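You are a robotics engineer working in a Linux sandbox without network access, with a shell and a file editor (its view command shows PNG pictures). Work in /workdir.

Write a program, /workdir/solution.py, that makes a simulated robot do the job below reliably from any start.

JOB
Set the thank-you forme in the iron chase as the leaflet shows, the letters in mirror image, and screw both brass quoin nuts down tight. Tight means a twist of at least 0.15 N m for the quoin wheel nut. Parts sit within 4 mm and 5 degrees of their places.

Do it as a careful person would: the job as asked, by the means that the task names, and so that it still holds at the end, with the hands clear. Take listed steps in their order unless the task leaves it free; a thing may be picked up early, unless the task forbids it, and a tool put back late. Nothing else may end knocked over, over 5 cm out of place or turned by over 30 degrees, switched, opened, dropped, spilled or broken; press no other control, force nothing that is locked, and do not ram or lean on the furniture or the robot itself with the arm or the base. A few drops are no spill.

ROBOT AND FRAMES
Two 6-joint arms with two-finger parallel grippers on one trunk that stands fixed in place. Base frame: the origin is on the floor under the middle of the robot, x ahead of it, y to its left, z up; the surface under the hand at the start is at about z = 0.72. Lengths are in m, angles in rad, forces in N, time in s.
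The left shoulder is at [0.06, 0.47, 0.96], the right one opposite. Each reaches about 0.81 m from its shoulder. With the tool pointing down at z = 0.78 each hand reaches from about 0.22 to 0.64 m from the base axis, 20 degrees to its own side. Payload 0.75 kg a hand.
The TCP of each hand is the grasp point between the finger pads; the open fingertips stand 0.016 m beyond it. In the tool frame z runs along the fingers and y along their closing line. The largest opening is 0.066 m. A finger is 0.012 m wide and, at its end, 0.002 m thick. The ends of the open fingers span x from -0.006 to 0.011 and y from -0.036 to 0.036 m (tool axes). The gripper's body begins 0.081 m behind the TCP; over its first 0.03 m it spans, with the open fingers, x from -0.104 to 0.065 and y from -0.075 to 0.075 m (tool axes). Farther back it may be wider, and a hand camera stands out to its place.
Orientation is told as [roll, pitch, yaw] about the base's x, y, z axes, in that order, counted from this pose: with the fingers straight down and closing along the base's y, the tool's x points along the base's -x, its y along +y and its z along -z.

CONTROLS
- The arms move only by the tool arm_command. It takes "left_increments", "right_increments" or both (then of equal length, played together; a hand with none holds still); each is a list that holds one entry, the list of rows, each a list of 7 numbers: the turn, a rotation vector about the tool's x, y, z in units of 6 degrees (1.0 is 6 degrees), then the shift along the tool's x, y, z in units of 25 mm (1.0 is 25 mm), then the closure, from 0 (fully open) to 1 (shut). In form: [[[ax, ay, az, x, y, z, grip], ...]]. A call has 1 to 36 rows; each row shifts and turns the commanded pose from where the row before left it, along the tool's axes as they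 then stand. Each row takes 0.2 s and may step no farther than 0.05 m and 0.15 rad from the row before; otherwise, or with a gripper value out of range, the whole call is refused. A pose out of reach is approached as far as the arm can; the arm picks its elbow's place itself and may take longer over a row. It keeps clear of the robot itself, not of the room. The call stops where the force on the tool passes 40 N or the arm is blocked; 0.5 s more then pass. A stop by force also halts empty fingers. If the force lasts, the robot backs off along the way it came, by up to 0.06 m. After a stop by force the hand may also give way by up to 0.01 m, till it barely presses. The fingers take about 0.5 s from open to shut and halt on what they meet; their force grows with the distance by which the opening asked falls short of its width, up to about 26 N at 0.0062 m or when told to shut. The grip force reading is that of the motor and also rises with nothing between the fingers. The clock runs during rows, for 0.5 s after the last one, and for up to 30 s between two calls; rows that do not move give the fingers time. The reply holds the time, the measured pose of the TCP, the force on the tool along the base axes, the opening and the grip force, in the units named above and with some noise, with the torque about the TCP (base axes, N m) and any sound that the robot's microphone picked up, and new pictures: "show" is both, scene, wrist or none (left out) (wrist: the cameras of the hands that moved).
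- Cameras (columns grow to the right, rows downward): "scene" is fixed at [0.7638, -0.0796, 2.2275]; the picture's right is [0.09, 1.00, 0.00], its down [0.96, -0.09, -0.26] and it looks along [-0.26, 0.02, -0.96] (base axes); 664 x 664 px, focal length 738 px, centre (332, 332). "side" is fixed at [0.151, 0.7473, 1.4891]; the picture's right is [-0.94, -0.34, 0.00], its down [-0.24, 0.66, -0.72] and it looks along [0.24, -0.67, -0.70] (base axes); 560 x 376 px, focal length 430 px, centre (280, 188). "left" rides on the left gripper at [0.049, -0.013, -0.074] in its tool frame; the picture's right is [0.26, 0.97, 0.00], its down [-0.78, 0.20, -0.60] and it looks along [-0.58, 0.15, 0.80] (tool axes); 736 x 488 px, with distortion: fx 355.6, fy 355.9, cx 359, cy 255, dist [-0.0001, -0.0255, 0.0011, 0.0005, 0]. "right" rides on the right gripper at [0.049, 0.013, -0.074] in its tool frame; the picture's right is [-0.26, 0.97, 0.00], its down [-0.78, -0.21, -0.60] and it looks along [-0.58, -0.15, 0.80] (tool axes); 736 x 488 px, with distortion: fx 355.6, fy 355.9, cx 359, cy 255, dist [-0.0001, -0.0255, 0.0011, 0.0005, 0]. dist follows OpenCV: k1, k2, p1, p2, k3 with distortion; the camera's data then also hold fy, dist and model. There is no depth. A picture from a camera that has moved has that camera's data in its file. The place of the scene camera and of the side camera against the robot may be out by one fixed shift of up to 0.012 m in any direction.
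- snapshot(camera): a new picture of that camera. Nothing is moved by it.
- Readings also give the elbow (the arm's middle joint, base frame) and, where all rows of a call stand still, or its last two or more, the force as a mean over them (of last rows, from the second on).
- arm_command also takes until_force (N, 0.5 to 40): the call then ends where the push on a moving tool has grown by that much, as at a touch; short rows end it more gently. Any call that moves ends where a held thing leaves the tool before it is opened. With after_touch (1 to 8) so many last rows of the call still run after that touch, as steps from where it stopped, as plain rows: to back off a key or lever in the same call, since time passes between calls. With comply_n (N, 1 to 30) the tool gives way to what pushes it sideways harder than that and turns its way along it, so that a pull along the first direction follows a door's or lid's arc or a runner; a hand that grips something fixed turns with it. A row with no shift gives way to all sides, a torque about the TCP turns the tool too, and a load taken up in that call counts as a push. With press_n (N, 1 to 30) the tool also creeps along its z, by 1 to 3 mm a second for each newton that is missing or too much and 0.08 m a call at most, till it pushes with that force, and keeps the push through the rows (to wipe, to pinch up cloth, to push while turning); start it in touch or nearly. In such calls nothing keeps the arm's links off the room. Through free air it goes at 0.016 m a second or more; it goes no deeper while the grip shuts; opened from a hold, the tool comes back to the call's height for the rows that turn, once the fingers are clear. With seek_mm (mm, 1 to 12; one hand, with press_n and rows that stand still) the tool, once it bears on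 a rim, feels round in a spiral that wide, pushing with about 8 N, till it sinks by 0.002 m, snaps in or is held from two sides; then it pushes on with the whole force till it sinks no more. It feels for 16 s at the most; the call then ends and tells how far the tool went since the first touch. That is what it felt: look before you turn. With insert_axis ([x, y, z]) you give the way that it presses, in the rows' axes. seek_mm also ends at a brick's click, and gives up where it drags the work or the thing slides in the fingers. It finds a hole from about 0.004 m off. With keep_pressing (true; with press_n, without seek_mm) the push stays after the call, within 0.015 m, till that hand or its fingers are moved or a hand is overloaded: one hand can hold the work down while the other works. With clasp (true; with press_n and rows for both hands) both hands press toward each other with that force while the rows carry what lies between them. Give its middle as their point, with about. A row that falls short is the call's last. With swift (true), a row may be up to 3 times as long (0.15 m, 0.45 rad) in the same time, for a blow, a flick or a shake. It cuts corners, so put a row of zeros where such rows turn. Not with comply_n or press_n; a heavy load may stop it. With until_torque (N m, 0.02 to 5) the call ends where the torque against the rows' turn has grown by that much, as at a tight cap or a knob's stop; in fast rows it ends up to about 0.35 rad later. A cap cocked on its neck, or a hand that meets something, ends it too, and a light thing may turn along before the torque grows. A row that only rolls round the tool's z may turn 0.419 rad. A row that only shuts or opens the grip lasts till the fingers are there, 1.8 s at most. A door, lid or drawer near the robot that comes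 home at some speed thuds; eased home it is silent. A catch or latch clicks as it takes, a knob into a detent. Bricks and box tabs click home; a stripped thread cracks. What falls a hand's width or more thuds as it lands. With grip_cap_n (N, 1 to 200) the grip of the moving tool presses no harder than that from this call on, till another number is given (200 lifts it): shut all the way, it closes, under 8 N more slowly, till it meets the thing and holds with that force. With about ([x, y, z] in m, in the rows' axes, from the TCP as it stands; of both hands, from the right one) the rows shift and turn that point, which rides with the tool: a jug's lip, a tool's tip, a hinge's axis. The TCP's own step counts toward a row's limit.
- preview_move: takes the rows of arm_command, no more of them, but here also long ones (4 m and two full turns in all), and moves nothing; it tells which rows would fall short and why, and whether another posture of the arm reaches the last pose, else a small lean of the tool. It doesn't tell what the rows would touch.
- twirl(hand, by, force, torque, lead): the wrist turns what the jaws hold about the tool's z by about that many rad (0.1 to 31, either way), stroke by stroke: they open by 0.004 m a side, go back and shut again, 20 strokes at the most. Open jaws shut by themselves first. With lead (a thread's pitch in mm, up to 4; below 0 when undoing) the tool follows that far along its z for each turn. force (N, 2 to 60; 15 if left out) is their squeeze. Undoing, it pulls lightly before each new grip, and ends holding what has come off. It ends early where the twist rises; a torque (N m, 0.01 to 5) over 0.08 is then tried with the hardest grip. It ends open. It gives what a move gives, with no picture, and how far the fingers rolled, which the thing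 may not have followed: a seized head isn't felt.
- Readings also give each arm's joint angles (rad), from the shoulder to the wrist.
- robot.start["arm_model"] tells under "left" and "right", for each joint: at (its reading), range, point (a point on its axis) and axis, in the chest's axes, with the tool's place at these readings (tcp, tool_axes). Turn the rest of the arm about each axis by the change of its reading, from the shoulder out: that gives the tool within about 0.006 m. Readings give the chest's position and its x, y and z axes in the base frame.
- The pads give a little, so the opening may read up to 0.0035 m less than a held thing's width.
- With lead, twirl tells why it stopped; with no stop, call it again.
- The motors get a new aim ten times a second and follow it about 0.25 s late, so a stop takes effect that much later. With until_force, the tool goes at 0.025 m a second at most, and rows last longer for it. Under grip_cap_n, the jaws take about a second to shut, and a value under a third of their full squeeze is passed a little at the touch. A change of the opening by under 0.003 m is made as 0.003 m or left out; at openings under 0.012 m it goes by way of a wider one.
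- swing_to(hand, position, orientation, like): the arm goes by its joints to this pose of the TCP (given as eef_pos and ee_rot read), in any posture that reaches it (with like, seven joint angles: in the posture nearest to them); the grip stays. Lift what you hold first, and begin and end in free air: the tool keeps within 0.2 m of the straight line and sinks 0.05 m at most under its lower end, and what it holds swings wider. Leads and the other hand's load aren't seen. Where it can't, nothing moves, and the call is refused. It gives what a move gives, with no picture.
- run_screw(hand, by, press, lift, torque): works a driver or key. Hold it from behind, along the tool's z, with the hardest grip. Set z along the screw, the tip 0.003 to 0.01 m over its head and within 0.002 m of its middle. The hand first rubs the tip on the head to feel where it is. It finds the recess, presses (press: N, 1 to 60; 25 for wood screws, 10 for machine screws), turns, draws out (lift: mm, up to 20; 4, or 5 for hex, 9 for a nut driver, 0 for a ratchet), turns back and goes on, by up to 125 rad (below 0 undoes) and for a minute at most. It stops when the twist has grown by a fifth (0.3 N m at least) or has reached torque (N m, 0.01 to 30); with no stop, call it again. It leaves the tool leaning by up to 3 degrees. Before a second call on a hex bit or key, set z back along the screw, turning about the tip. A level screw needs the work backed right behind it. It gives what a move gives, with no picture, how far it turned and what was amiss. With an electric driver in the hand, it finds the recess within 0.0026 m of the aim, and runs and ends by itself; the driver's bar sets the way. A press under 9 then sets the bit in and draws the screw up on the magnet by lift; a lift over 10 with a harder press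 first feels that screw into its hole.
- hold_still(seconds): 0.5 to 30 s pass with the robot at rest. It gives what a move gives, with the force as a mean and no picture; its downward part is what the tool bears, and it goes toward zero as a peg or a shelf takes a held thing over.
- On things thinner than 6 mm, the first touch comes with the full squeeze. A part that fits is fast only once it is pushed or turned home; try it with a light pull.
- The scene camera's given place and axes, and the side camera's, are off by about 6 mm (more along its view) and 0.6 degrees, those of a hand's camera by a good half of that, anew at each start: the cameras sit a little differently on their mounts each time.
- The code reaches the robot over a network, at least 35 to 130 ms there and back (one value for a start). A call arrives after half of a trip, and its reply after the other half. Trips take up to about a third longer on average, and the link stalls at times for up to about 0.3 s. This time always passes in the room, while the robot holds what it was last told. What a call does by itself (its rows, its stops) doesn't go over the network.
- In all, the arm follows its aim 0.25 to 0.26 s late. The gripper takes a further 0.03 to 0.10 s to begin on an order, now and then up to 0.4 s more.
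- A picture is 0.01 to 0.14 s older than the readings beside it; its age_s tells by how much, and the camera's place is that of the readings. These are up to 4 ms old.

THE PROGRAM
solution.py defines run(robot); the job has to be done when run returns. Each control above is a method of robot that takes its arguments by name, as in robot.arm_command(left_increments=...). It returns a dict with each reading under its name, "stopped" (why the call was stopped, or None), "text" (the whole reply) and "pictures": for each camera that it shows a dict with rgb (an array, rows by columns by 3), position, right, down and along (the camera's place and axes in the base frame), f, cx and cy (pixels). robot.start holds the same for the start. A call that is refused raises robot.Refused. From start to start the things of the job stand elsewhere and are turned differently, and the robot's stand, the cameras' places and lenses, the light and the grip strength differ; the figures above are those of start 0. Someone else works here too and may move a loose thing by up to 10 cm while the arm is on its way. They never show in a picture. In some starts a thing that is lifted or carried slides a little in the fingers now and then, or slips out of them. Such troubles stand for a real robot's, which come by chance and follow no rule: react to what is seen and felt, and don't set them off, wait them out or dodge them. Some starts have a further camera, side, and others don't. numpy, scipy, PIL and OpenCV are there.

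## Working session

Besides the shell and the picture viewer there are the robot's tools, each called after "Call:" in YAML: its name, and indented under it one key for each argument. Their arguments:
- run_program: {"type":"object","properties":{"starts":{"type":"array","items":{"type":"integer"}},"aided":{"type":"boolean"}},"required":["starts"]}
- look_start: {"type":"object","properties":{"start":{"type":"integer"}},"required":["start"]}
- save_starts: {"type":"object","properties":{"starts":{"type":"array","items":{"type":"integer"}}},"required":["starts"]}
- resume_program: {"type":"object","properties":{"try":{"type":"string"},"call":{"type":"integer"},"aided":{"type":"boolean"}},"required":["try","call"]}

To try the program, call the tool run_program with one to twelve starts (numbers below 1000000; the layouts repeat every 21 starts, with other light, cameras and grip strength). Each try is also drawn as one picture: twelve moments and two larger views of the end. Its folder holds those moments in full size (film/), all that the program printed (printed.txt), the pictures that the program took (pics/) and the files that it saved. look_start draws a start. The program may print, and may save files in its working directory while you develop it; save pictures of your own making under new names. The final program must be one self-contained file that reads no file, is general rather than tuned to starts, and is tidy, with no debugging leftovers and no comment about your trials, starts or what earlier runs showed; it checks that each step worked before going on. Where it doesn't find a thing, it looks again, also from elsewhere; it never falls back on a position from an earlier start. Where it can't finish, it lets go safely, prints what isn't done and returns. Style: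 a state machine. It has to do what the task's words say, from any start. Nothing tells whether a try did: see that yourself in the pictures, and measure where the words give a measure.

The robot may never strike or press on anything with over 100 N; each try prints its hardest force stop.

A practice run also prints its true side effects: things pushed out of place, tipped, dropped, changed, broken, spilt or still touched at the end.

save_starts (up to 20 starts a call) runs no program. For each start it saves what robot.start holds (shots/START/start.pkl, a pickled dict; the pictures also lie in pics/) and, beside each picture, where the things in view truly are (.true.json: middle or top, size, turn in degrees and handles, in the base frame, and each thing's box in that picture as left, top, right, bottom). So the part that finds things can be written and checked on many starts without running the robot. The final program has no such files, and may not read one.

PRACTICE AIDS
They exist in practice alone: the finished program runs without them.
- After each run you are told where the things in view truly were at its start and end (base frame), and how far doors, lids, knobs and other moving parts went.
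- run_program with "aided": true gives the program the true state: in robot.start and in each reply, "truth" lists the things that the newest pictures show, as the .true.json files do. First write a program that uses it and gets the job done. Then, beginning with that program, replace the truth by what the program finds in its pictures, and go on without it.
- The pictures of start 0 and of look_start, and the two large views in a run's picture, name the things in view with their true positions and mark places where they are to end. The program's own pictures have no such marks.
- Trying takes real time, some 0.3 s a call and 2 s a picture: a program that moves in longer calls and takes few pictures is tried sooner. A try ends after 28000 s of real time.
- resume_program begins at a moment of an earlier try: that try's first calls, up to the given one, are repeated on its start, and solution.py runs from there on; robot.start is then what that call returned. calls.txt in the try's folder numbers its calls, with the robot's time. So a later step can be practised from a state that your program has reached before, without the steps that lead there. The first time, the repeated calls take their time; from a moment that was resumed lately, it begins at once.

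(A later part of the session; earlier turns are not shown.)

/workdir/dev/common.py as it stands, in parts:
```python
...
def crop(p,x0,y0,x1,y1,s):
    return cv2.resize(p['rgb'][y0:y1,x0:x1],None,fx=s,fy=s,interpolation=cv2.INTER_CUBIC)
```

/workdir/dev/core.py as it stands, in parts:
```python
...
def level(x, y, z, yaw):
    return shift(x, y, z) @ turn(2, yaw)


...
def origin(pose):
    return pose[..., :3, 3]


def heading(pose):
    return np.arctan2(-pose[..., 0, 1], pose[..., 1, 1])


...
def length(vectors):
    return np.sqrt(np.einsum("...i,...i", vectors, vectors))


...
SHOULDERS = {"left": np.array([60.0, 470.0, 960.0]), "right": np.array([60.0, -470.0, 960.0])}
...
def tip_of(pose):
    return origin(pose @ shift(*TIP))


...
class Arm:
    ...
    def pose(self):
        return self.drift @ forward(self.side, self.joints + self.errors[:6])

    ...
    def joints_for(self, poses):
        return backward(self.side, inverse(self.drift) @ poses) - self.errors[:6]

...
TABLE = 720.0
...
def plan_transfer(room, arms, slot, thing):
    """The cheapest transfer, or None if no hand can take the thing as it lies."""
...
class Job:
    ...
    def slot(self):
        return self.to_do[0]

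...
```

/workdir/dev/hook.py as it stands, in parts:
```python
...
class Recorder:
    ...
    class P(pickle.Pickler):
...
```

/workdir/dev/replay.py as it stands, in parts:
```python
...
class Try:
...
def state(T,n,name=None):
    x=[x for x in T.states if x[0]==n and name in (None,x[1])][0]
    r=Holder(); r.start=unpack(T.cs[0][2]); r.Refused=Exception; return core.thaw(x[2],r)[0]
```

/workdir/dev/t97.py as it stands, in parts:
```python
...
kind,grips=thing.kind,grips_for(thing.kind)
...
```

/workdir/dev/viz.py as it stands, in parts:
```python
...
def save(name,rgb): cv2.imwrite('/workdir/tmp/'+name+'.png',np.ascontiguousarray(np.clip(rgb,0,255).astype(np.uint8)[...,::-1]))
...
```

Call:
run_program:
  starts: [124,125,126,127,128,129,130,131,132,133,134,135]

```text
start 124: the program ran to its end; ended at 2947 s after 1412 calls; force stops 0; side effects: none; picture: runs/033_start124/film.png
truly, at the start (base frame, m): wood letter o block middle [0.293, 0.081, 0.732], turned -146.0 degrees; wood letter t block middle [0.354, 0.074, 0.732], turned -18.0 degrees; wood heart ornament middle [0.375, 0.159, 0.732], turned -139.0 degrees; wood letter n block middle [0.372, 0.278, 0.732], turned -75.0 degrees; wood letter u block middle [0.642, 0.483, 0.732], turned -79.0 degrees; wood letter k block middle [0.448, 0.177, 0.732], turned 26.0 degrees; wood letter a block middle [0.532, 0.366, 0.732], turned 40.0 degrees; wood heart ornament middle [0.419, 0.503, 0.732], turned 131.0 degrees; wood letter h block middle [0.354, 0.502, 0.732], turned 158.0 degrees; wood letter y block middle [0.49, 0.271, 0.732], turned 48.0 degrees; wide furniture block middle [0.297, -0.14, 0.727], turned 104.0 degrees; wide furniture block middle [0.534, -0.286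, 0.727], turned -92.0 degrees; narrow furniture block middle [0.606, -0.456, 0.727], turned -93.0 degrees; narrow furniture block middle [0.617, -0.559, 0.727], turned 127.0 degrees; reglet strip middle [0.519, -0.397, 0.727], turned -14.0 degrees; quoin bar middle [0.343, -0.385, 0.727], turned -116.0 degrees
truly, at the end (base frame, m): wood letter o block middle [0.517, -0.011, 0.738], turned 90.0 degrees; wood letter t block middle [0.571, -0.07, 0.738], turned -90.0 degrees; wood heart ornament middle [0.517, 0.047, 0.738], turned -90.0 degrees; wood letter n block middle [0.571, 0.019, 0.738], turned -90.0 degrees; wood letter u block middle [0.517, 0.019, 0.738], turned -90.0 degrees; wood letter k block middle [0.571, 0.048, 0.738], turned -90.0 degrees; wood letter a block middle [0.571, -0.012, 0.738], turned -90.0 degrees; wood heart ornament middle [0.517, -0.069, 0.738], turned -90.0 degrees; wood letter h block middle [0.571, -0.043, 0.738], turned -90.0 degrees; wood letter y block middle [0.517, -0.041, 0.738], turned -90.0 degrees; wide furniture block middle [0.606, -0.011, 0.733], turned 90.0 degrees; wide furniture block middle [0.483, -0.011, 0.733], turned -90.0 degrees; narrow furniture block middle [0.544, 0.069, 0.733], turned 90.0 degrees; narrow furniture block middle [0.544, -0.091, 0.733], turned -90.0 degrees; reglet strip middle [0.544, -0.011, 0.733], turned -90.0 degrees; quoin bar middle [0.53, -0.113, 0.733], turned 180.0 degrees

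start 125: the program ran to its end; ended at 3048 s after 1415 calls; force stops 0; side effects: none; picture: runs/033_start125/film.png
truly, at the start (base frame, m): wood letter o block middle [0.352, -0.099, 0.732], turned -27.0 degrees; wood letter t block middle [0.645, 0.458, 0.732], turned 3.0 degrees; wood heart ornament middle [0.431, 0.409, 0.732], turned -99.0 degrees; wood letter n block middle [0.346, 0.014, 0.732], turned 30.0 degrees; wood letter u block middle [0.563, 0.225, 0.732], turned 1.0 degrees; wood letter k block middle [0.558, 0.306, 0.732], turned 143.0 degrees; wood letter a block middle [0.46, 0.219, 0.732], turned -110.0 degrees; wood heart ornament middle [0.441, 0.281, 0.732], turned 112.0 degrees; wood letter h block middle [0.337, 0.106, 0.732], turned 75.0 degrees; wood letter y block middle [0.468, 0.162, 0.732], turned -80.0 degrees; wide furniture block middle [0.31, -0.198, 0.727], turned 16.0 degrees; wide furniture block middle [0.507, -0.299, 0.727], turned -97.0 degrees; narrow furniture block middle [0.315, -0.388, 0.727], turned 35.0 degrees; narrow furniture block middle [0.491, -0.453, 0.727], turned -71.0 degrees; reglet strip middle [0.667, -0.455, 0.727], turned 123.0 degrees; quoin bar middle [0.562, -0.286, 0.727], turned -89.0 degrees
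truly, at the end (base frame, m): wood letter o block middle [0.517, -0.011, 0.738], turned -90.0 degrees; wood letter t block middle [0.571, -0.07, 0.738], turned -90.0 degrees; wood heart ornament middle [0.517, -0.069, 0.738], turned -90.0 degrees; wood letter n block middle [0.571, 0.019, 0.738], turned 90.0 degrees; wood letter u block middle [0.517, 0.019, 0.738], turned -90.0 degrees; wood letter k block middle [0.571, 0.048, 0.738], turned -90.0 degrees; wood letter a block middle [0.571, -0.012, 0.738], turned -90.0 degrees; wood heart ornament middle [0.517, 0.047, 0.738], turned -90.0 degrees; wood letter h block middle [0.571, -0.043, 0.738], turned 90.0 degrees; wood letter y block middle [0.517, -0.041, 0.738], turned -90.0 degrees; wide furniture block middle [0.606, -0.011, 0.733], turned -90.0 degrees; wide furniture block middle [0.482, -0.011, 0.733], turned -90.0 degrees; narrow furniture block middle [0.544, -0.091, 0.733], turned -90.0 degrees; narrow furniture block middle [0.544, 0.069, 0.733], turned -90.0 degrees; reglet strip middle [0.544, -0.011, 0.733], turned -90.0 degrees; quoin bar middle [0.455, -0.012, 0.733], turned -90.0 degrees
carry: stopped in row 12 (left hand): the held thing left the tool; the commanded pose is now the measured one
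recover: the narrow furniture is not where it was
grasp: stopped in row 7 (right hand): the held thing left the tool; the commanded pose is now the measured one
recover: the wide furniture is not where it was

start 126: the program ran to its end; ended at 2760 s after 1279 calls; force stops 0; side effects: none; picture: runs/033_start126/film.png
truly, at the start (base frame, m): wood letter o block middle [0.328, 0.155, 0.732], turned 169.0 degrees; wood letter t block middle [0.44, 0.42, 0.732], turned -59.0 degrees; wood heart ornament middle [0.538, 0.243, 0.732], turned -84.0 degrees; wood letter n block middle [0.418, 0.153, 0.732], turned -64.0 degrees; wood letter u block middle [0.304, -0.067, 0.732], turned 99.0 degrees; wood letter k block middle [0.533, 0.168, 0.732], turned -148.0 degrees; wood letter a block middle [0.461, 0.332, 0.732], turned -92.0 degrees; wood heart ornament middle [0.544, 0.322, 0.732], turned 86.0 degrees; wood letter h block middle [0.452, 0.083, 0.732], turned -80.0 degrees; wood letter y block middle [0.535, 0.474, 0.732], turned 93.0 degrees; wide furniture block middle [0.276, -0.18, 0.727], turned 84.0 degrees; wide furniture block middle [0.631, -0.345, 0.727], turned -8.0 degrees; narrow furniture block middle [0.388, -0.359, 0.727], turned 130.0 degrees; narrow furniture block middle [0.637, -0.455, 0.727], turned 32.0 degrees; reglet strip middle [0.342, -0.585, 0.727], turned 170.0 degrees; quoin bar middle [0.504, -0.351, 0.727], turned -90.0 degrees
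truly, at the end (base frame, m): wood letter o block middle [0.467, -0.061, 0.738], turned 90.0 degrees; wood letter t block middle [0.521, -0.12, 0.738], turned -90.0 degrees; wood heart ornament middle [0.467, -0.119, 0.738], turned -90.0 degrees; wood letter n block middle [0.521, -0.031, 0.738], turned -90.0 degrees; wood letter u block middle [0.467, -0.031, 0.738], turned -90.0 degrees; wood letter k block middle [0.521, -0.002, 0.738], turned -90.0 degrees; wood letter a block middle [0.521, -0.062, 0.738], turned -90.0 degrees; wood heart ornament middle [0.467, -0.003, 0.738], turned -90.0 degrees; wood letter h block middle [0.521, -0.093, 0.738], turned -90.0 degrees; wood letter y block middle [0.467, -0.091, 0.738], turned -90.0 degrees; wide furniture block middle [0.433, -0.061, 0.733], turned 90.0 degrees; wide furniture block middle [0.556, -0.061, 0.733], turned 90.0 degrees; narrow furniture block middle [0.494, 0.019, 0.733], turned -90.0 degrees; narrow furniture block middle [0.494, -0.141, 0.733], turned 90.0 degrees; reglet strip middle [0.494, -0.061, 0.733], turned 90.0 degrees; quoin bar middle [0.479, -0.163, 0.733], turned 0.0 degrees

start 127: the program ran to its end; ended at 2598 s after 1215 calls; force stops 0; side effects: none; picture: runs/033_start127/film.png
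truly, at the start (base frame, m): wood letter o block middle [0.641, -0.174, 0.732], turned 14.0 degrees; wood letter t block middle [0.333, 0.167, 0.732], turned -97.0 degrees; wood heart ornament middle [0.448, 0.441, 0.732], turned -57.0 degrees; wood letter n block middle [0.292, 0.064, 0.732], turned -102.0 degrees; wood letter u block middle [0.429, 0.154, 0.732], turned 115.0 degrees; wood letter k block middle [0.294, -0.132, 0.732], turned 42.0 degrees; wood letter a block middle [0.435, 0.375, 0.732], turned 76.0 degrees; wood heart ornament middle [0.346, 0.374, 0.732], turned 18.0 degrees; wood letter h block middle [0.523, 0.341, 0.732], turned -146.0 degrees; wood letter y block middle [0.623, 0.428, 0.732], turned -175.0 degrees; wide furniture block middle [0.326, -0.32, 0.727], turned 95.0 degrees; wide furniture block middle [0.418, -0.359, 0.727], turned 96.0 degrees; narrow furniture block middle [0.627, -0.478, 0.727], turned -88.0 degrees; narrow furniture block middle [0.511, -0.592, 0.727], turned 101.0 degrees; reglet strip middle [0.707, -0.365, 0.727], turned -129.0 degrees; quoin bar middle [0.506, -0.323, 0.727], turned -94.0 degrees
truly, at the end (base frame, m): wood letter o block middle [0.467, -0.061, 0.738], turned 90.0 degrees; wood letter t block middle [0.521, -0.12, 0.738], turned -90.0 degrees; wood heart ornament middle [0.467, -0.003, 0.738], turned -90.0 degrees; wood letter n block middle [0.521, -0.031, 0.738], turned -90.0 degrees; wood letter u block middle [0.467, -0.031, 0.738], turned -90.0 degrees; wood letter k block middle [0.521, -0.002, 0.738], turned -90.0 degrees; wood letter a block middle [0.521, -0.062, 0.738], turned -90.0 degrees; wood heart ornament middle [0.467, -0.119, 0.738], turned -90.0 degrees;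 wood letter h block middle [0.521, -0.093, 0.738], turned -90.0 degrees; wood letter y block middle [0.467, -0.091, 0.738], turned -90.0 degrees; wide furniture block middle [0.433, -0.061, 0.733], turned 90.0 degrees; wide furniture block middle [0.556, -0.061, 0.733], turned 90.0 degrees; narrow furniture block middle [0.494, 0.019, 0.733], turned -90.0 degrees; narrow furniture block middle [0.494, -0.141, 0.733], turned 90.0 degrees; reglet strip middle [0.494, -0.061, 0.733], turned -90.0 degrees; quoin bar middle [0.405, -0.063, 0.733], turned -90.0 degrees

start 128: the program ran to its end; ended at 2782 s after 1308 calls; force stops 0; side effects: none; picture: runs/033_start128/film.png
truly, at the start (base frame, m): wood letter o block middle [0.481, 0.079, 0.732], turned 88.0 degrees; wood letter t block middle [0.479, 0.153, 0.732], turned 140.0 degrees; wood heart ornament middle [0.498, 0.221, 0.732], turned -123.0 degrees; wood letter n block middle [0.305, 0.004, 0.732], turned 45.0 degrees; wood letter u block middle [0.291, -0.093, 0.732], turned 159.0 degrees; wood letter k block middle [0.577, 0.307, 0.732], turned -21.0 degrees; wood letter a block middle [0.255, 0.291, 0.732], turned -143.0 degrees; wood heart ornament middle [0.59, 0.223, 0.732], turned -62.0 degrees; wood letter h block middle [0.644, 0.459, 0.732], turned -166.0 degrees; wood letter y block middle [0.517, 0.334, 0.732], turned 89.0 degrees; wide furniture block middle [0.304, -0.334, 0.727], turned -93.0 degrees; wide furniture block middle [0.586, -0.642, 0.727], turned 169.0 degrees; narrow furniture block middle [0.433, -0.513, 0.727], turned -93.0 degrees; narrow furniture block middle [0.369, -0.454, 0.727], turned -93.0 degrees; reglet strip middle [0.35, -0.596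, 0.727], turned 150.0 degrees; quoin bar middle [0.479, -0.322, 0.727], turned 54.0 degrees
truly, at the end (base frame, m): wood letter o block middle [0.467, -0.061, 0.738], turned 90.0 degrees; wood letter t block middle [0.521, -0.12, 0.738], turned -90.0 degrees; wood heart ornament middle [0.467, -0.119, 0.738], turned -90.0 degrees; wood letter n block middle [0.521, -0.031, 0.738], turned 90.0 degrees; wood letter u block middle [0.467, -0.031, 0.738], turned -90.0 degrees; wood letter k block middle [0.521, -0.002, 0.738], turned -90.0 degrees; wood letter a block middle [0.521, -0.062, 0.738], turned -90.0 degrees; wood heart ornament middle [0.467, -0.003, 0.738], turned -90.0 degrees; wood letter h block middle [0.521, -0.093, 0.738], turned 90.0 degrees; wood letter y block middle [0.467, -0.091, 0.738], turned -90.0 degrees; wide furniture block middle [0.433, -0.061, 0.733], turned -90.0 degrees; wide furniture block middle [0.556, -0.061, 0.733], turned -90.0 degrees; narrow furniture block middle [0.494, 0.019, 0.733], turned 90.0 degrees; narrow furniture block middle [0.494, -0.141, 0.733], turned 90.0 degrees; reglet strip middle [0.494, -0.061, 0.733], turned 90.0 degrees; quoin bar middle [0.404, -0.062, 0.733], turned 90.0 degrees

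start 129: the program ran to its end; ended at 2777 s after 1385 calls; force stops 0; side effects: none; picture: runs/033_start129/film.png
truly, at the start (base frame, m): wood letter o block middle [0.357, 0.397, 0.732], turned -16.0 degrees; wood letter t block middle [0.562, 0.378, 0.732], turned 121.0 degrees; wood heart ornament middle [0.281, 0.199, 0.732], turned -127.0 degrees; wood letter n block middle [0.38, 0.318, 0.732], turned -64.0 degrees; wood letter u block middle [0.246, 0.37, 0.732], turned 139.0 degrees; wood letter k block middle [0.479, 0.408, 0.732], turned -114.0 degrees; wood letter a block middle [0.392, 0.589, 0.732], turned 129.0 degrees; wood heart ornament middle [0.584, 0.479, 0.732], turned -11.0 degrees; wood letter h block middle [0.625, 0.355, 0.732], turned 88.0 degrees; wood letter y block middle [0.272, 0.462, 0.732], turned -113.0 degrees; wide furniture block middle [0.401, -0.117, 0.727], turned -8.0 degrees; wide furniture block middle [0.289, 0.006, 0.727], turned 38.0 degrees; narrow furniture block middle [0.301, -0.391, 0.727], turned 53.0 degrees; narrow furniture block middle [0.686, -0.34, 0.727], turned 108.0 degrees; reglet strip middle [0.409, -0.255, 0.727], turned -51.0 degrees; quoin bar middle [0.597, -0.042, 0.727], turned -167.0 degrees
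truly, at the end (base frame, m): wood letter o block middle [0.467, 0.138, 0.738], turned -90.0 degrees; wood letter t block middle [0.521, 0.079, 0.738], turned -90.0 degrees; wood heart ornament middle [0.467, 0.197, 0.738], turned -90.0 degrees; wood letter n block middle [0.521, 0.169, 0.738], turned -90.0 degrees; wood letter u block middle [0.467, 0.168, 0.738], turned -90.0 degrees; wood letter k block middle [0.521, 0.197, 0.738], turned -90.0 degrees; wood letter a block middle [0.521, 0.137, 0.738], turned -90.0 degrees; wood heart ornament middle [0.467, 0.081, 0.738], turned -90.0 degrees; wood letter h block middle [0.521, 0.106, 0.738], turned 90.0 degrees; wood letter y block middle [0.467, 0.109, 0.738], turned -90.0 degrees; wide furniture block middle [0.433, 0.139, 0.733], turned 90.0 degrees; wide furniture block middle [0.556, 0.139, 0.733], turned -90.0 degrees; narrow furniture block middle [0.494, 0.058, 0.733], turned -90.0 degrees; narrow furniture block middle [0.494, 0.219, 0.733], turned -90.0 degrees; reglet strip middle [0.494, 0.139, 0.733], turned -90.0 degrees; quoin bar middle [0.48, 0.037, 0.733], turned 180.0 degrees

start 130: the program ran to its end; ended at 2842 s after 1351 calls; force stops 0; side effects: none; picture: runs/033_start130/film.png
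truly, at the start (base frame, m): wood letter o block middle [0.329, -0.01, 0.732], turned -111.0 degrees; wood letter t block middle [0.201, 0.087, 0.732], turned 93.0 degrees; wood heart ornament middle [0.53, 0.239, 0.732], turned 120.0 degrees; wood letter n block middle [0.465, 0.365, 0.732], turned -143.0 degrees; wood letter u block middle [0.317, 0.061, 0.732], turned 152.0 degrees; wood letter k block middle [0.468, 0.434, 0.732], turned -69.0 degrees; wood letter a block middle [0.312, 0.303, 0.732], turned -58.0 degrees; wood heart ornament middle [0.621, 0.236, 0.732], turned 6.0 degrees; wood letter h block middle [0.323, 0.413, 0.732], turned -58.0 degrees; wood letter y block middle [0.649, 0.426, 0.732], turned -180.0 degrees; wide furniture block middle [0.298, -0.288, 0.727], turned -59.0 degrees; wide furniture block middle [0.435, -0.325, 0.727], turned -89.0 degrees; narrow furniture block middle [0.348, -0.511, 0.727], turned 88.0 degrees; narrow furniture block middle [0.354, -0.568, 0.727], turned 87.0 degrees; reglet strip middle [0.468, -0.623, 0.727], turned 0.0 degrees; quoin bar middle [0.307, -0.413, 0.727], turned -166.0 degrees
truly, at the end (base frame, m): wood letter o block middle [0.467, -0.061, 0.738], turned 90.0 degrees; wood letter t block middle [0.521, -0.12, 0.738], turned -90.0 degrees; wood heart ornament middle [0.467, -0.119, 0.738], turned -90.0 degrees; wood letter n block middle [0.521, -0.031, 0.738], turned 90.0 degrees; wood letter u block middle [0.467, -0.031, 0.738], turned -90.0 degrees; wood letter k block middle [0.521, -0.002, 0.738], turned -90.0 degrees; wood letter a block middle [0.521, -0.062, 0.738], turned -90.0 degrees; wood heart ornament middle [0.467, -0.003, 0.738], turned -90.0 degrees; wood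 letter h block middle [0.521, -0.093, 0.738], turned 90.0 degrees; wood letter y block middle [0.467, -0.091, 0.738], turned -90.0 degrees; wide furniture block middle [0.556, -0.061, 0.733], turned -90.0 degrees; wide furniture block middle [0.433, -0.061, 0.733], turned -90.0 degrees; narrow furniture block middle [0.494, -0.141, 0.733], turned -90.0 degrees; narrow furniture block middle [0.494, 0.019, 0.733], turned 90.0 degrees; reglet strip middle [0.494, -0.061, 0.733], turned -90.0 degrees; quoin bar middle [0.479, -0.164, 0.733], turned -180.0 degrees
carry: stopped in row 14 (right hand): the held thing left the tool; the commanded pose is now the measured one
recover: the narrow furniture is not where it was

start 131: the program ran to its end; ended at 2513 s after 1201 calls; force stops 0; side effects: none; picture: runs/033_start131/film.png
truly, at the start (base frame, m): wood letter o block middle [0.299, 0.023, 0.732], turned 158.0 degrees; wood letter t block middle [0.313, 0.118, 0.732], turned 39.0 degrees; wood heart ornament middle [0.313, 0.457, 0.732], turned 15.0 degrees; wood letter n block middle [0.446, 0.261, 0.732], turned 97.0 degrees; wood letter u block middle [0.355, 0.244, 0.732], turned 119.0 degrees; wood letter k block middle [0.493, 0.362, 0.732], turned -49.0 degrees; wood letter a block middle [0.617, 0.5, 0.732], turned -144.0 degrees; wood heart ornament middle [0.585, 0.348, 0.732], turned -174.0 degrees; wood letter h block middle [0.235, 0.253, 0.732], turned -146.0 degrees; wood letter y block middle [0.314, 0.329, 0.732], turned 34.0 degrees; wide furniture block middle [0.34, -0.286, 0.727], turned 125.0 degrees; wide furniture block middle [0.631, -0.214, 0.727], turned -86.0 degrees; narrow furniture block middle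 [0.45, -0.394, 0.727], turned -86.0 degrees; narrow furniture block middle [0.586, -0.471, 0.727], turned 15.0 degrees; reglet strip middle [0.26, -0.093, 0.727], turned 156.0 degrees; quoin bar middle [0.466, -0.262, 0.727], turned -121.0 degrees
truly, at the end (base frame, m): wood letter o block middle [0.467, 0.039, 0.738], turned -90.0 degrees; wood letter t block middle [0.521, -0.02, 0.738], turned -90.0 degrees; wood heart ornament middle [0.467, -0.019, 0.738], turned -90.0 degrees; wood letter n block middle [0.521, 0.069, 0.738], turned 90.0 degrees; wood letter u block middle [0.467, 0.069, 0.738], turned -90.0 degrees; wood letter k block middle [0.521, 0.098, 0.738], turned -90.0 degrees; wood letter a block middle [0.521, 0.038, 0.738], turned -90.0 degrees; wood heart ornament middle [0.467, 0.097, 0.738], turned -90.0 degrees; wood letter h block middle [0.521, 0.007, 0.738], turned -90.0 degrees; wood letter y block middle [0.467, 0.009, 0.738], turned -90.0 degrees; wide furniture block middle [0.433, 0.039, 0.733], turned -90.0 degrees; wide furniture block middle [0.556, 0.039, 0.733], turned -90.0 degrees; narrow furniture block middle [0.494, 0.119, 0.733], turned -90.0 degrees; narrow furniture block middle [0.494, -0.041, 0.733], turned 90.0 degrees; reglet strip middle [0.494, 0.039, 0.733], turned 90.0 degrees; quoin bar middle [0.404, 0.039, 0.733], turned -90.0 degrees

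start 132: the program ran to its end; ended at 3224 s after 1497 calls; force stops 0; side effects: none; picture: runs/033_start132/film.png
truly, at the start (base frame, m): wood letter o block middle [0.299, 0.109, 0.732], turned -95.0 degrees; wood letter t block middle [0.539, 0.281, 0.732], turned -125.0 degrees; wood heart ornament middle [0.376, 0.363, 0.732], turned -135.0 degrees; wood letter n block middle [0.397, 0.441, 0.732], turned -179.0 degrees; wood letter u block middle [0.635, 0.347, 0.732], turned 161.0 degrees; wood letter k block middle [0.626, 0.243, 0.732], turned -85.0 degrees; wood letter a block middle [0.286, 0.47, 0.732], turned -164.0 degrees; wood heart ornament middle [0.522, 0.208, 0.732], turned 46.0 degrees; wood letter h block middle [0.372, 0.224, 0.732], turned 11.0 degrees; wood letter y block middle [0.536, 0.476, 0.732], turned -167.0 degrees; wide furniture block middle [0.43, -0.324, 0.727], turned 96.0 degrees; wide furniture block middle [0.298, -0.039, 0.727], turned -83.0 degrees; narrow furniture block middle [0.431, -0.473, 0.727], turned 80.0 degrees; narrow furniture block middle [0.731, -0.394, 0.727], turned -59.0 degrees; reglet strip middle [0.712, -0.27, 0.727], turned -142.0 degrees; quoin bar middle [0.515, -0.319, 0.727], turned -72.0 degrees
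truly, at the end (base frame, m): wood letter o block middle [0.517, -0.011, 0.738], turned -90.0 degrees; wood letter t block middle [0.571, -0.07, 0.738], turned -90.0 degrees; wood heart ornament middle [0.517, 0.047, 0.738], turned -90.0 degrees; wood letter n block middle [0.571, 0.019, 0.738], turned -90.0 degrees; wood letter u block middle [0.517, 0.019, 0.738], turned -90.0 degrees; wood letter k block middle [0.571, 0.048, 0.738], turned -90.0 degrees; wood letter a block middle [0.571, -0.012, 0.738], turned -90.0 degrees; wood heart ornament middle [0.517, -0.069, 0.738], turned -90.0 degrees; wood letter h block middle [0.571, -0.043, 0.738], turned -90.0 degrees; wood letter y block middle [0.517, -0.041, 0.738], turned -90.0 degrees; wide furniture block middle [0.483, -0.011, 0.733], turned 90.0 degrees; wide furniture block middle [0.606, -0.011, 0.733], turned -90.0 degrees; narrow furniture block middle [0.544, 0.069, 0.733], turned -90.0 degrees; narrow furniture block middle [0.544, -0.091, 0.733], turned -90.0 degrees; reglet strip middle [0.544, -0.011, 0.733], turned -90.0 degrees; quoin bar middle [0.531, -0.114, 0.733], turned 0.0 degrees
grasp: the part does not show under the hand
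grasp: stopped in row 6 (right hand): the held thing left the tool; the commanded pose is now the measured one
recover: the narrow furniture is not where it was
carry: stopped in row 8 (left hand): the held thing left the tool; the commanded pose is now the measured one
recover: the nut is not where it was

start 133: the program ran to its end; ended at 2614 s after 1242 calls; force stops 0; side effects: none; picture: runs/033_start133/film.png
truly, at the start (base frame, m): wood letter o block middle [0.308, -0.178, 0.732], turned -24.0 degrees; wood letter t block middle [0.559, 0.272, 0.732], turned -176.0 degrees; wood heart ornament middle [0.338, -0.096, 0.732], turned -177.0 degrees; wood letter n block middle [0.322, 0.194, 0.732], turned 10.0 degrees; wood letter u block middle [0.549, 0.42, 0.732], turned 169.0 degrees; wood letter k block middle [0.373, 0.465, 0.732], turned 74.0 degrees; wood letter a block middle [0.205, -0.003, 0.732], turned -106.0 degrees; wood heart ornament middle [0.332, 0.069, 0.732], turned 24.0 degrees; wood letter h block middle [0.483, 0.247, 0.732], turned -101.0 degrees; wood letter y block middle [0.21, 0.311, 0.732], turned -64.0 degrees; wide furniture block middle [0.246, -0.284, 0.727], turned 161.0 degrees; wide furniture block middle [0.386, -0.326, 0.727], turned 84.0 degrees; narrow furniture block middle [0.628, -0.438, 0.727], turned -58.0 degrees; narrow furniture block middle [0.615, -0.587, 0.727], turned 173.0 degrees; reglet strip middle [0.399, -0.487, 0.727], turned -12.0 degrees; quoin bar middle [0.475, -0.33, 0.727], turned -87.0 degrees
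truly, at the end (base frame, m): wood letter o block middle [0.467, -0.061, 0.738], turned -90.0 degrees; wood letter t block middle [0.521, -0.12, 0.738], turned -90.0 degrees; wood heart ornament middle [0.467, -0.119, 0.738], turned -90.0 degrees; wood letter n block middle [0.521, -0.031, 0.738], turned 90.0 degrees; wood letter u block middle [0.467, -0.031, 0.738], turned -90.0 degrees; wood letter k block middle [0.521, -0.002, 0.738], turned -90.0 degrees; wood letter a block middle [0.521, -0.062, 0.738], turned -90.0 degrees; wood heart ornament middle [0.467, -0.003, 0.738], turned -90.0 degrees; wood letter h block middle [0.521, -0.093, 0.738], turned 90.0 degrees; wood letter y block middle [0.467, -0.091, 0.738], turned -90.0 degrees; wide furniture block middle [0.555, -0.061, 0.733], turned 90.0 degrees; wide furniture block middle [0.432, -0.061, 0.733], turned 90.0 degrees; narrow furniture block middle [0.494, -0.141, 0.733], turned -90.0 degrees; narrow furniture block middle [0.494, 0.019, 0.733], turned -90.0 degrees; reglet strip middle [0.494, -0.061, 0.733], turned 90.0 degrees; quoin bar middle [0.479, -0.165, 0.733], turned 0.0 degrees
grasp: the part does not show under the hand

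start 134: the program ran to its end; ended at 1000 s after 459 calls; force stops 0; side effects: none; picture: runs/033_start134/film.png
truly, at the start (base frame, m): wood letter o block middle [0.303, -0.031, 0.732], turned -135.0 degrees; wood letter t block middle [0.499, 0.336, 0.732], turned -5.0 degrees; wood heart ornament middle [0.274, 0.111, 0.732], turned -136.0 degrees; wood letter n block middle [0.394, 0.162, 0.732], turned 99.0 degrees; wood letter u block middle [0.337, 0.474, 0.732], turned 161.0 degrees; wood letter k block middle [0.309, 0.255, 0.732], turned 94.0 degrees; wood letter a block middle [0.491, 0.212, 0.732], turned 178.0 degrees; wood heart ornament middle [0.194, 0.252, 0.732], turned 41.0 degrees; wood letter h block middle [0.682, 0.158, 0.732], turned 6.0 degrees; wood letter y block middle [0.547, 0.225, 0.732], turned -162.0 degrees; wide furniture block middle [0.281, -0.196, 0.727], turned -4.0 degrees; wide furniture block middle [0.423, -0.29, 0.727], turned -90.0 degrees; narrow furniture block middle [0.381, -0.434, 0.727], turned -95.0 degrees; narrow furniture block middle [0.466, -0.532, 0.727], turned -37.0 degrees; reglet strip middle [0.296, -0.293, 0.727], turned -124.0 degrees; quoin bar middle [0.603, -0.313, 0.727], turned 97.0 degrees
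truly, at the end (base frame, m): wood letter o block middle [0.303, -0.031, 0.732], turned -135.0 degrees; wood letter t block middle [0.499, 0.336, 0.732], turned -5.0 degrees; wood heart ornament middle [0.274, 0.111, 0.732], turned -136.0 degrees; wood letter n block middle [0.521, 0.019, 0.738], turned 90.0 degrees; wood letter u block middle [0.337, 0.474, 0.732], turned 161.0 degrees; wood letter k block middle [0.521, 0.048, 0.738], turned -90.0 degrees; wood letter a block middle [0.521, -0.012, 0.738], turned -90.0 degrees; wood heart ornament middle [0.194, 0.252, 0.732], turned 41.0 degrees; wood letter h block middle [0.699, 0.098, 0.732], turned 7.0 degrees; wood letter y block middle [0.547, 0.225, 0.732], turned -162.0 degrees; wide furniture block middle [0.556, -0.012, 0.733], turned -90.0 degrees; wide furniture block middle [0.423, -0.29, 0.727], turned -90.0 degrees; narrow furniture block middle [0.381, -0.434, 0.727], turned -95.0 degrees; narrow furniture block middle [0.494, 0.069, 0.733], turned -90.0 degrees; reglet strip middle [0.296, -0.293, 0.727], turned -124.0 degrees; quoin bar middle [0.603, -0.313, 0.727], turned 97.0 degrees
grasp: the part does not show under the hand
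inspect: the H is not where it was
grasp: no way to take it
grasp: no way to take it
grasp: no way to take it
grasp: no way to take it
grasp: no way to take it
grasp: no way to take it
grasp: no way to take it
grasp: no way to take it
grasp: no way to take it
grasp: no way to take it
grasp: no way to take it
grasp: no way to take it
grasp: no way to take it
grasp: no way to take it
grasp: no way to take it
Not done: H, T, reglet, heart, U, O, Y, heart, wide furniture, narrow furniture, quoin, quoin, nut, nut

start 135: the program ran to its end; ended at 2766 s after 1337 calls; force stops 0; side effects: none; picture: runs/033_start135/film.png
truly, at the start (base frame, m): wood letter o block middle [0.295, 0.27, 0.732], turned 157.0 degrees; wood letter t block middle [0.298, 0.04, 0.732], turned 173.0 degrees; wood heart ornament middle [0.478, 0.428, 0.732], turned 14.0 degrees; wood letter n block middle [0.335, -0.054, 0.732], turned 95.0 degrees; wood letter u block middle [0.309, 0.21, 0.732], turned -81.0 degrees; wood letter k block middle [0.445, 0.231, 0.732], turned 58.0 degrees; wood letter a block middle [0.469, 0.51, 0.732], turned 132.0 degrees; wood heart ornament middle [0.602, 0.253, 0.732], turned -172.0 degrees; wood letter h block middle [0.566, 0.4, 0.732], turned -130.0 degrees; wood letter y block middle [0.48, 0.165, 0.732], turned -76.0 degrees; wide furniture block middle [0.468, -0.276, 0.727], turned 76.0 degrees; wide furniture block middle [0.364, -0.175, 0.727], turned -74.0 degrees; narrow furniture block middle [0.243, -0.38, 0.727], turned 154.0 degrees; narrow furniture block middle [0.642, -0.43, 0.727], turned -97.0 degrees; reglet strip middle [0.391, -0.547, 0.727], turned 16.0 degrees; quoin bar middle [0.55, -0.268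, 0.727], turned -89.0 degrees
truly, at the end (base frame, m): wood letter o block middle [0.517, -0.011, 0.738], turned -90.0 degrees; wood letter t block middle [0.571, -0.07, 0.738], turned -90.0 degrees; wood heart ornament middle [0.517, 0.047, 0.738], turned -90.0 degrees; wood letter n block middle [0.571, 0.019, 0.738], turned 90.0 degrees; wood letter u block middle [0.517, 0.019, 0.738], turned -90.0 degrees; wood letter k block middle [0.571, 0.048, 0.738], turned -90.0 degrees; wood letter a block middle [0.571, -0.012, 0.738], turned -90.0 degrees; wood heart ornament middle [0.517, -0.069, 0.738], turned -90.0 degrees; wood letter h block middle [0.571, -0.043, 0.738], turned -90.0 degrees; wood letter y block middle [0.517, -0.041, 0.738], turned -90.0 degrees; wide furniture block middle [0.483, -0.011, 0.733], turned 90.0 degrees; wide furniture block middle [0.606, -0.011, 0.733], turned -90.0 degrees; narrow furniture block middle [0.544, 0.069, 0.733], turned -90.0 degrees; narrow furniture block middle [0.544, -0.091, 0.733], turned -90.0 degrees; reglet strip middle [0.544, -0.011, 0.733], turned -90.0 degrees; quoin bar middle [0.53, -0.115, 0.733], turned 0.0 degrees
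calibrate: the views of the chase do not agree
```

```bash
cd /workdir; ls runs/033_start124 runs/033_start124/film | head -40; ls runs/033_start124/pics | tail -5; python -c "
from PIL import Image
print(Image.open('runs/033_start124/film.png').size)"; cmp solution.py tmp/solution_v9.py && echo same
```

```text
runs/033_start124:
calls.txt
film
film.png
pics
printed.txt
solution.py

runs/033_start124/film:
00_0s.png
01_50s.png
02_145s.png
03_252s.png
04_394s.png
05_757s.png
06_937s.png
07_1294s.png
08_1624s.png
09_2000s.png
10_2733s.png
11_2947s.png
994_right.png
996_right.json
996_right.png
999_right.json
999_right.png
(1280, 1000)
same
```

View /workdir/runs/033_start134/film.png

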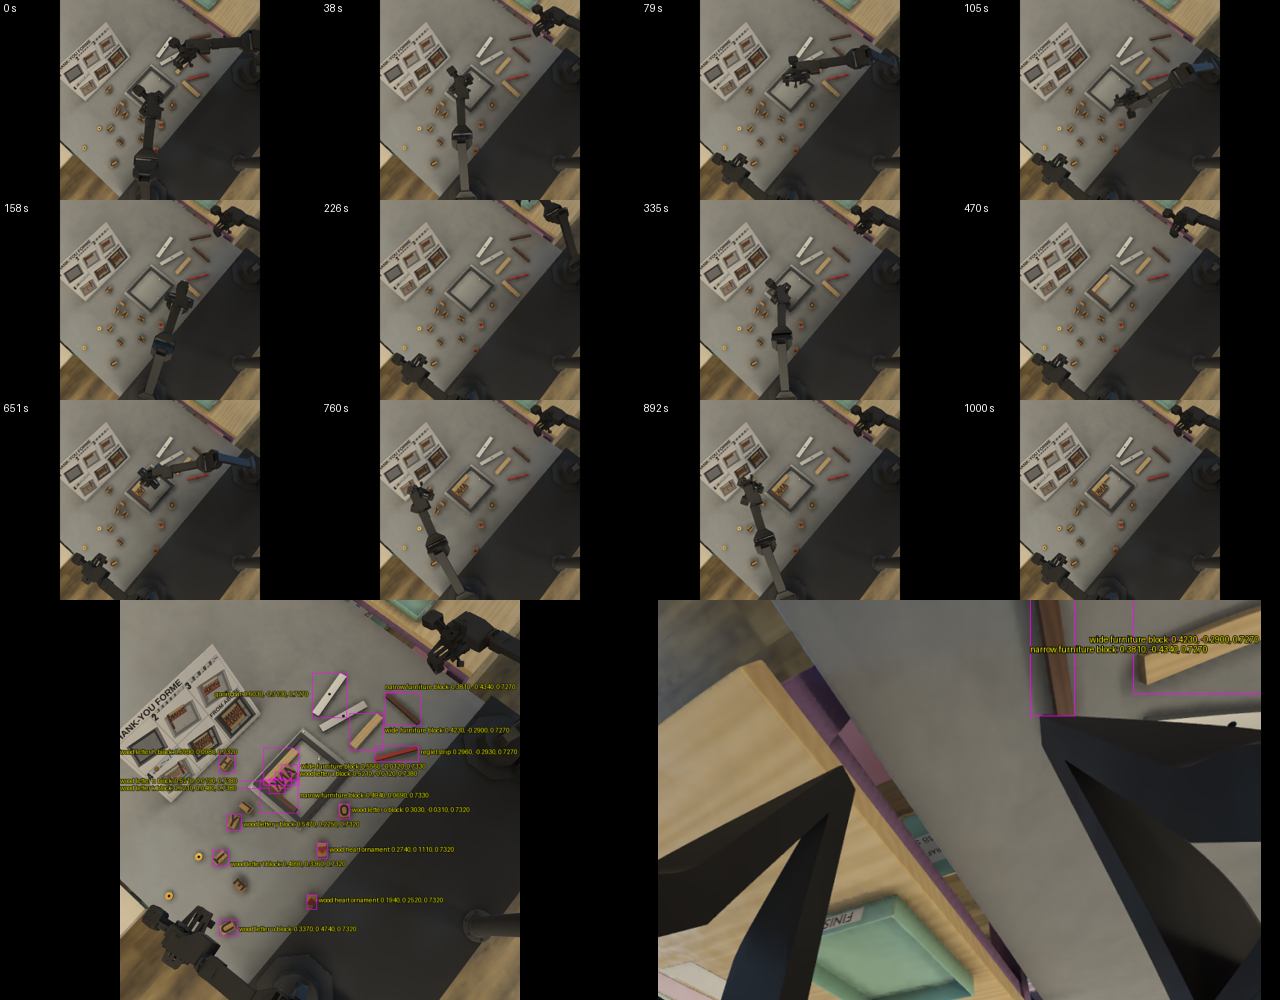

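```bash
cd /workdir; python - <<'E'
from PIL import Image, ImageDraw
import glob,re,os
starts=[s for s in range(124,136) if s!=134]
W,H=368,244
sheet=Image.new('RGB',(W*4,H*3))
for k,s in enumerate(starts):
    ps=sorted(glob.glob(f'runs/033_start{s}/pics/*.png'),key=lambda p:int(os.path.basename(p).split('_')[0]))
    im=Image.open(ps[-1]).convert('RGB').resize((W,H)); ImageDraw.Draw(im).text((4,4),f'{s} {os.path.basename(ps[-1])}',fill='yellow')
    sheet.paste(im,(k%4*W,k//4*H))
sheet.save('tmp/end_wrist.png')
print(Image.open(sorted(glob.glob('runs/033_start124/film/*'))[-1]).size)
import numpy as np
sheet=Image.new('RGB',(360*4,360*3))
for k,s in enumerate(starts):
    im=Image.open(sorted(glob.glob(f'runs/033_start{s}/film/*'))[-1]).convert('RGB')
    a=np.asarray(im).astype(int)
    import cv2
    first=np.asarray(Image.open(sorted(glob.glob(f'runs/033_start{s}/film/*'))[0]).convert('RGB')).astype(int)
    wood=((a[...,0]-a[...,2]>35)&(np.abs(a-first).sum(2)>40)).astype(np.float32)
    n=im.size[0]//14
    y,x=np.unravel_index(cv2.blur(wood,(n,n),borderType=cv2.BORDER_CONSTANT).argmax(),wood.shape)
    r=im.size[0]//8
    c=im.crop((x-r,y-r,x+r,y+r)).resize((360,360),Image.LANCZOS); ImageDraw.Draw(c).text((4,4),str(s),fill='yellow')
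    sheet.paste(c,(k%4*360,k//4*360))
sheet.save('tmp/end_scene.png')
E
```

```text
(640, 400)
```

View /workdir/tmp/end_scene.png

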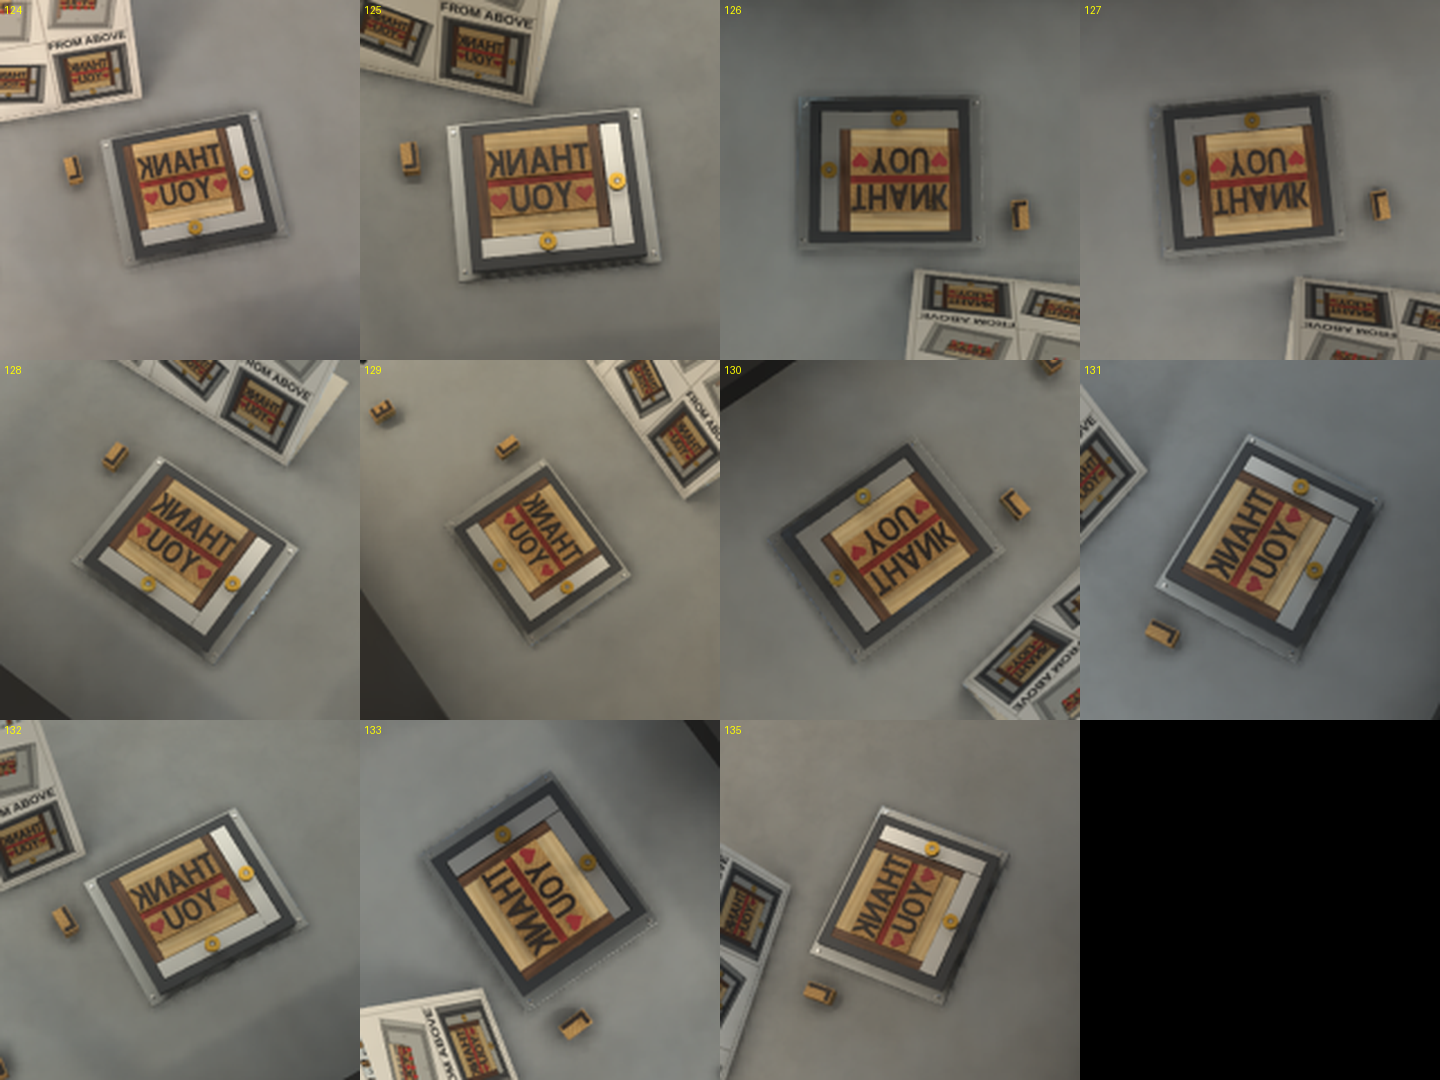

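```bash
cd /workdir/dev; export OMP_NUM_THREADS=1 OPENBLAS_NUM_THREADS=1; cat build.py | head -30; cat ../src/65_leaflet.py | head -16; cat > t102.py <<'E'
from replay import *
from core import *
import time
T=Try('026_start113')
x=[x for x in T.states if x[1]=='grasp' and state(T,x[0],'grasp').slot.kind.name=='H'][0]
j=state(T,x[0],'grasp'); t=j.thing; room=j.room; room.tried=[]
print(x[0],origin(t.pose),np.degrees(heading(t.pose)),'leaflet',origin(room.leaflet.pose),np.degrees(heading(room.leaflet.pose)),room.leaflet.size if hasattr(room.leaflet,'size') else '')
def tilt(P): return round(np.degrees(np.arccos(min(1,abs(P[2,2])))))
S=SHOULDERS['left']; d=np.array([699,98])-S[:2]; r0=length(d); d=d/r0; print('r',r0)
for h in eval(sys.argv[1]):
  for r in eval(sys.argv[2]):
    t.pose=level(*(S[:2]+d*r),TABLE,np.radians(h)); t0=time.time()
    p=plan_transfer(room,j.arms,j.slot,t)
    print(h,r,p and (p.arm.side,round(float(p.awkwardness),1),tilt(p.grip),tilt(p.skew),round(np.degrees(heading(p.skew))),tip_of(p.grip),p.width,p.staged,'q3 %.2f'%p.arm.joints_for(p.pose@p.skew@p.grip)[2]),'%.1fs'%(time.time()-t0),flush=True)
E
timeout 550 python t102.py "[-83]" "[696,715,725,732,739]"
```

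```text
import glob,sys
def core(): return '\n\n'.join(open(f).read().strip('\n')+'\n' for f in sorted(glob.glob('/workdir/src/*.py')))
if __name__=='__main__':
    s=core()
    open('/workdir/dev/core.py','w').write(s)
    if len(sys.argv)>1:
        for f in sys.argv[1:]:
            if f!='final': s+='\n\n'+open('/workdir/dev/'+f).read()
        open('/workdir/solution.py','w').write(s)
# ------------------------------------------------------------- the leaflet

LEAFLET = (305.0, 420.0)
LEAFLET_LEAN = np.radians(30)
LEAFLET_FACE = turn(1, LEAFLET_LEAN - np.pi / 2)
TILTED_PANEL = np.array([(48, 42), (-36, 54), (-48, -45), (38, -66)])
PANELS = [TILTED_PANEL + middle for middle in ((202, 140), (198, 5), (198, -130), (57, 140), (74, 4))]
PANELS.append(rectangle(105, 122) + (72, -137))
LEAFLET_PRINT = sum((rim(panel, 0, 20, BRIGHT) for panel in PANELS[1:]), rim(PANELS[0], 0, 20, BRIGHT)).placed(LEAFLET_FACE)


def find_leaflet(view):
    """The pose of the middle of the leaflet's foot, by its six dark pictures, and how sure that is."""
    def best(poses, aside):
        scores = edge_scores(view, LEAFLET_PRINT, poses, aside)
        return poses[scores.argmax()], scores.max()
335 [681.  164.7 720. ] 96.07477756934769 leaflet [824.9 101.5 664.3] -2.8647889756541165 (200, 450.0, 335.0)
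r 739.3950229748642
-83 696 ('left', 8.7, 38, 11, 0, array([0. , 3.1, 8. ]), np.int64(42), True, 'q3 0.80') 1.3s
-83 715 ('left', 19.8, 44, 6, 34, array([-3.9,  0. , 12. ]), np.int64(30), True, 'q3 0.82') 1.0s
-83 725 None 0.9s
-83 732 None 0.9s
-83 739 None 0.9s
```

```bash
cd /workdir; cmp solution.py runs/033_start135/solution.py && echo "solution.py is the file that was tried"; grep -c "feel tight" runs/033_start*/printed.txt | tr '\n' ' '; echo; grep -c "left the tool" runs/033_start*/printed.txt | grep -v ":0"; grep -nE "open\(|pickle|truth|import os" solution.py | wc -l
```

```text
solution.py is the file that was tried
runs/033_start124/printed.txt:0 runs/033_start125/printed.txt:0 runs/033_start126/printed.txt:0 runs/033_start127/printed.txt:0 runs/033_start128/printed.txt:0 runs/033_start129/printed.txt:0 runs/033_start130/printed.txt:0 runs/033_start131/printed.txt:0 runs/033_start132/printed.txt:0 runs/033_start133/printed.txt:0 runs/033_start134/printed.txt:0 runs/033_start135/printed.txt:0 
runs/033_start125/printed.txt:2
runs/033_start130/printed.txt:1
runs/033_start132/printed.txt:2
0
```

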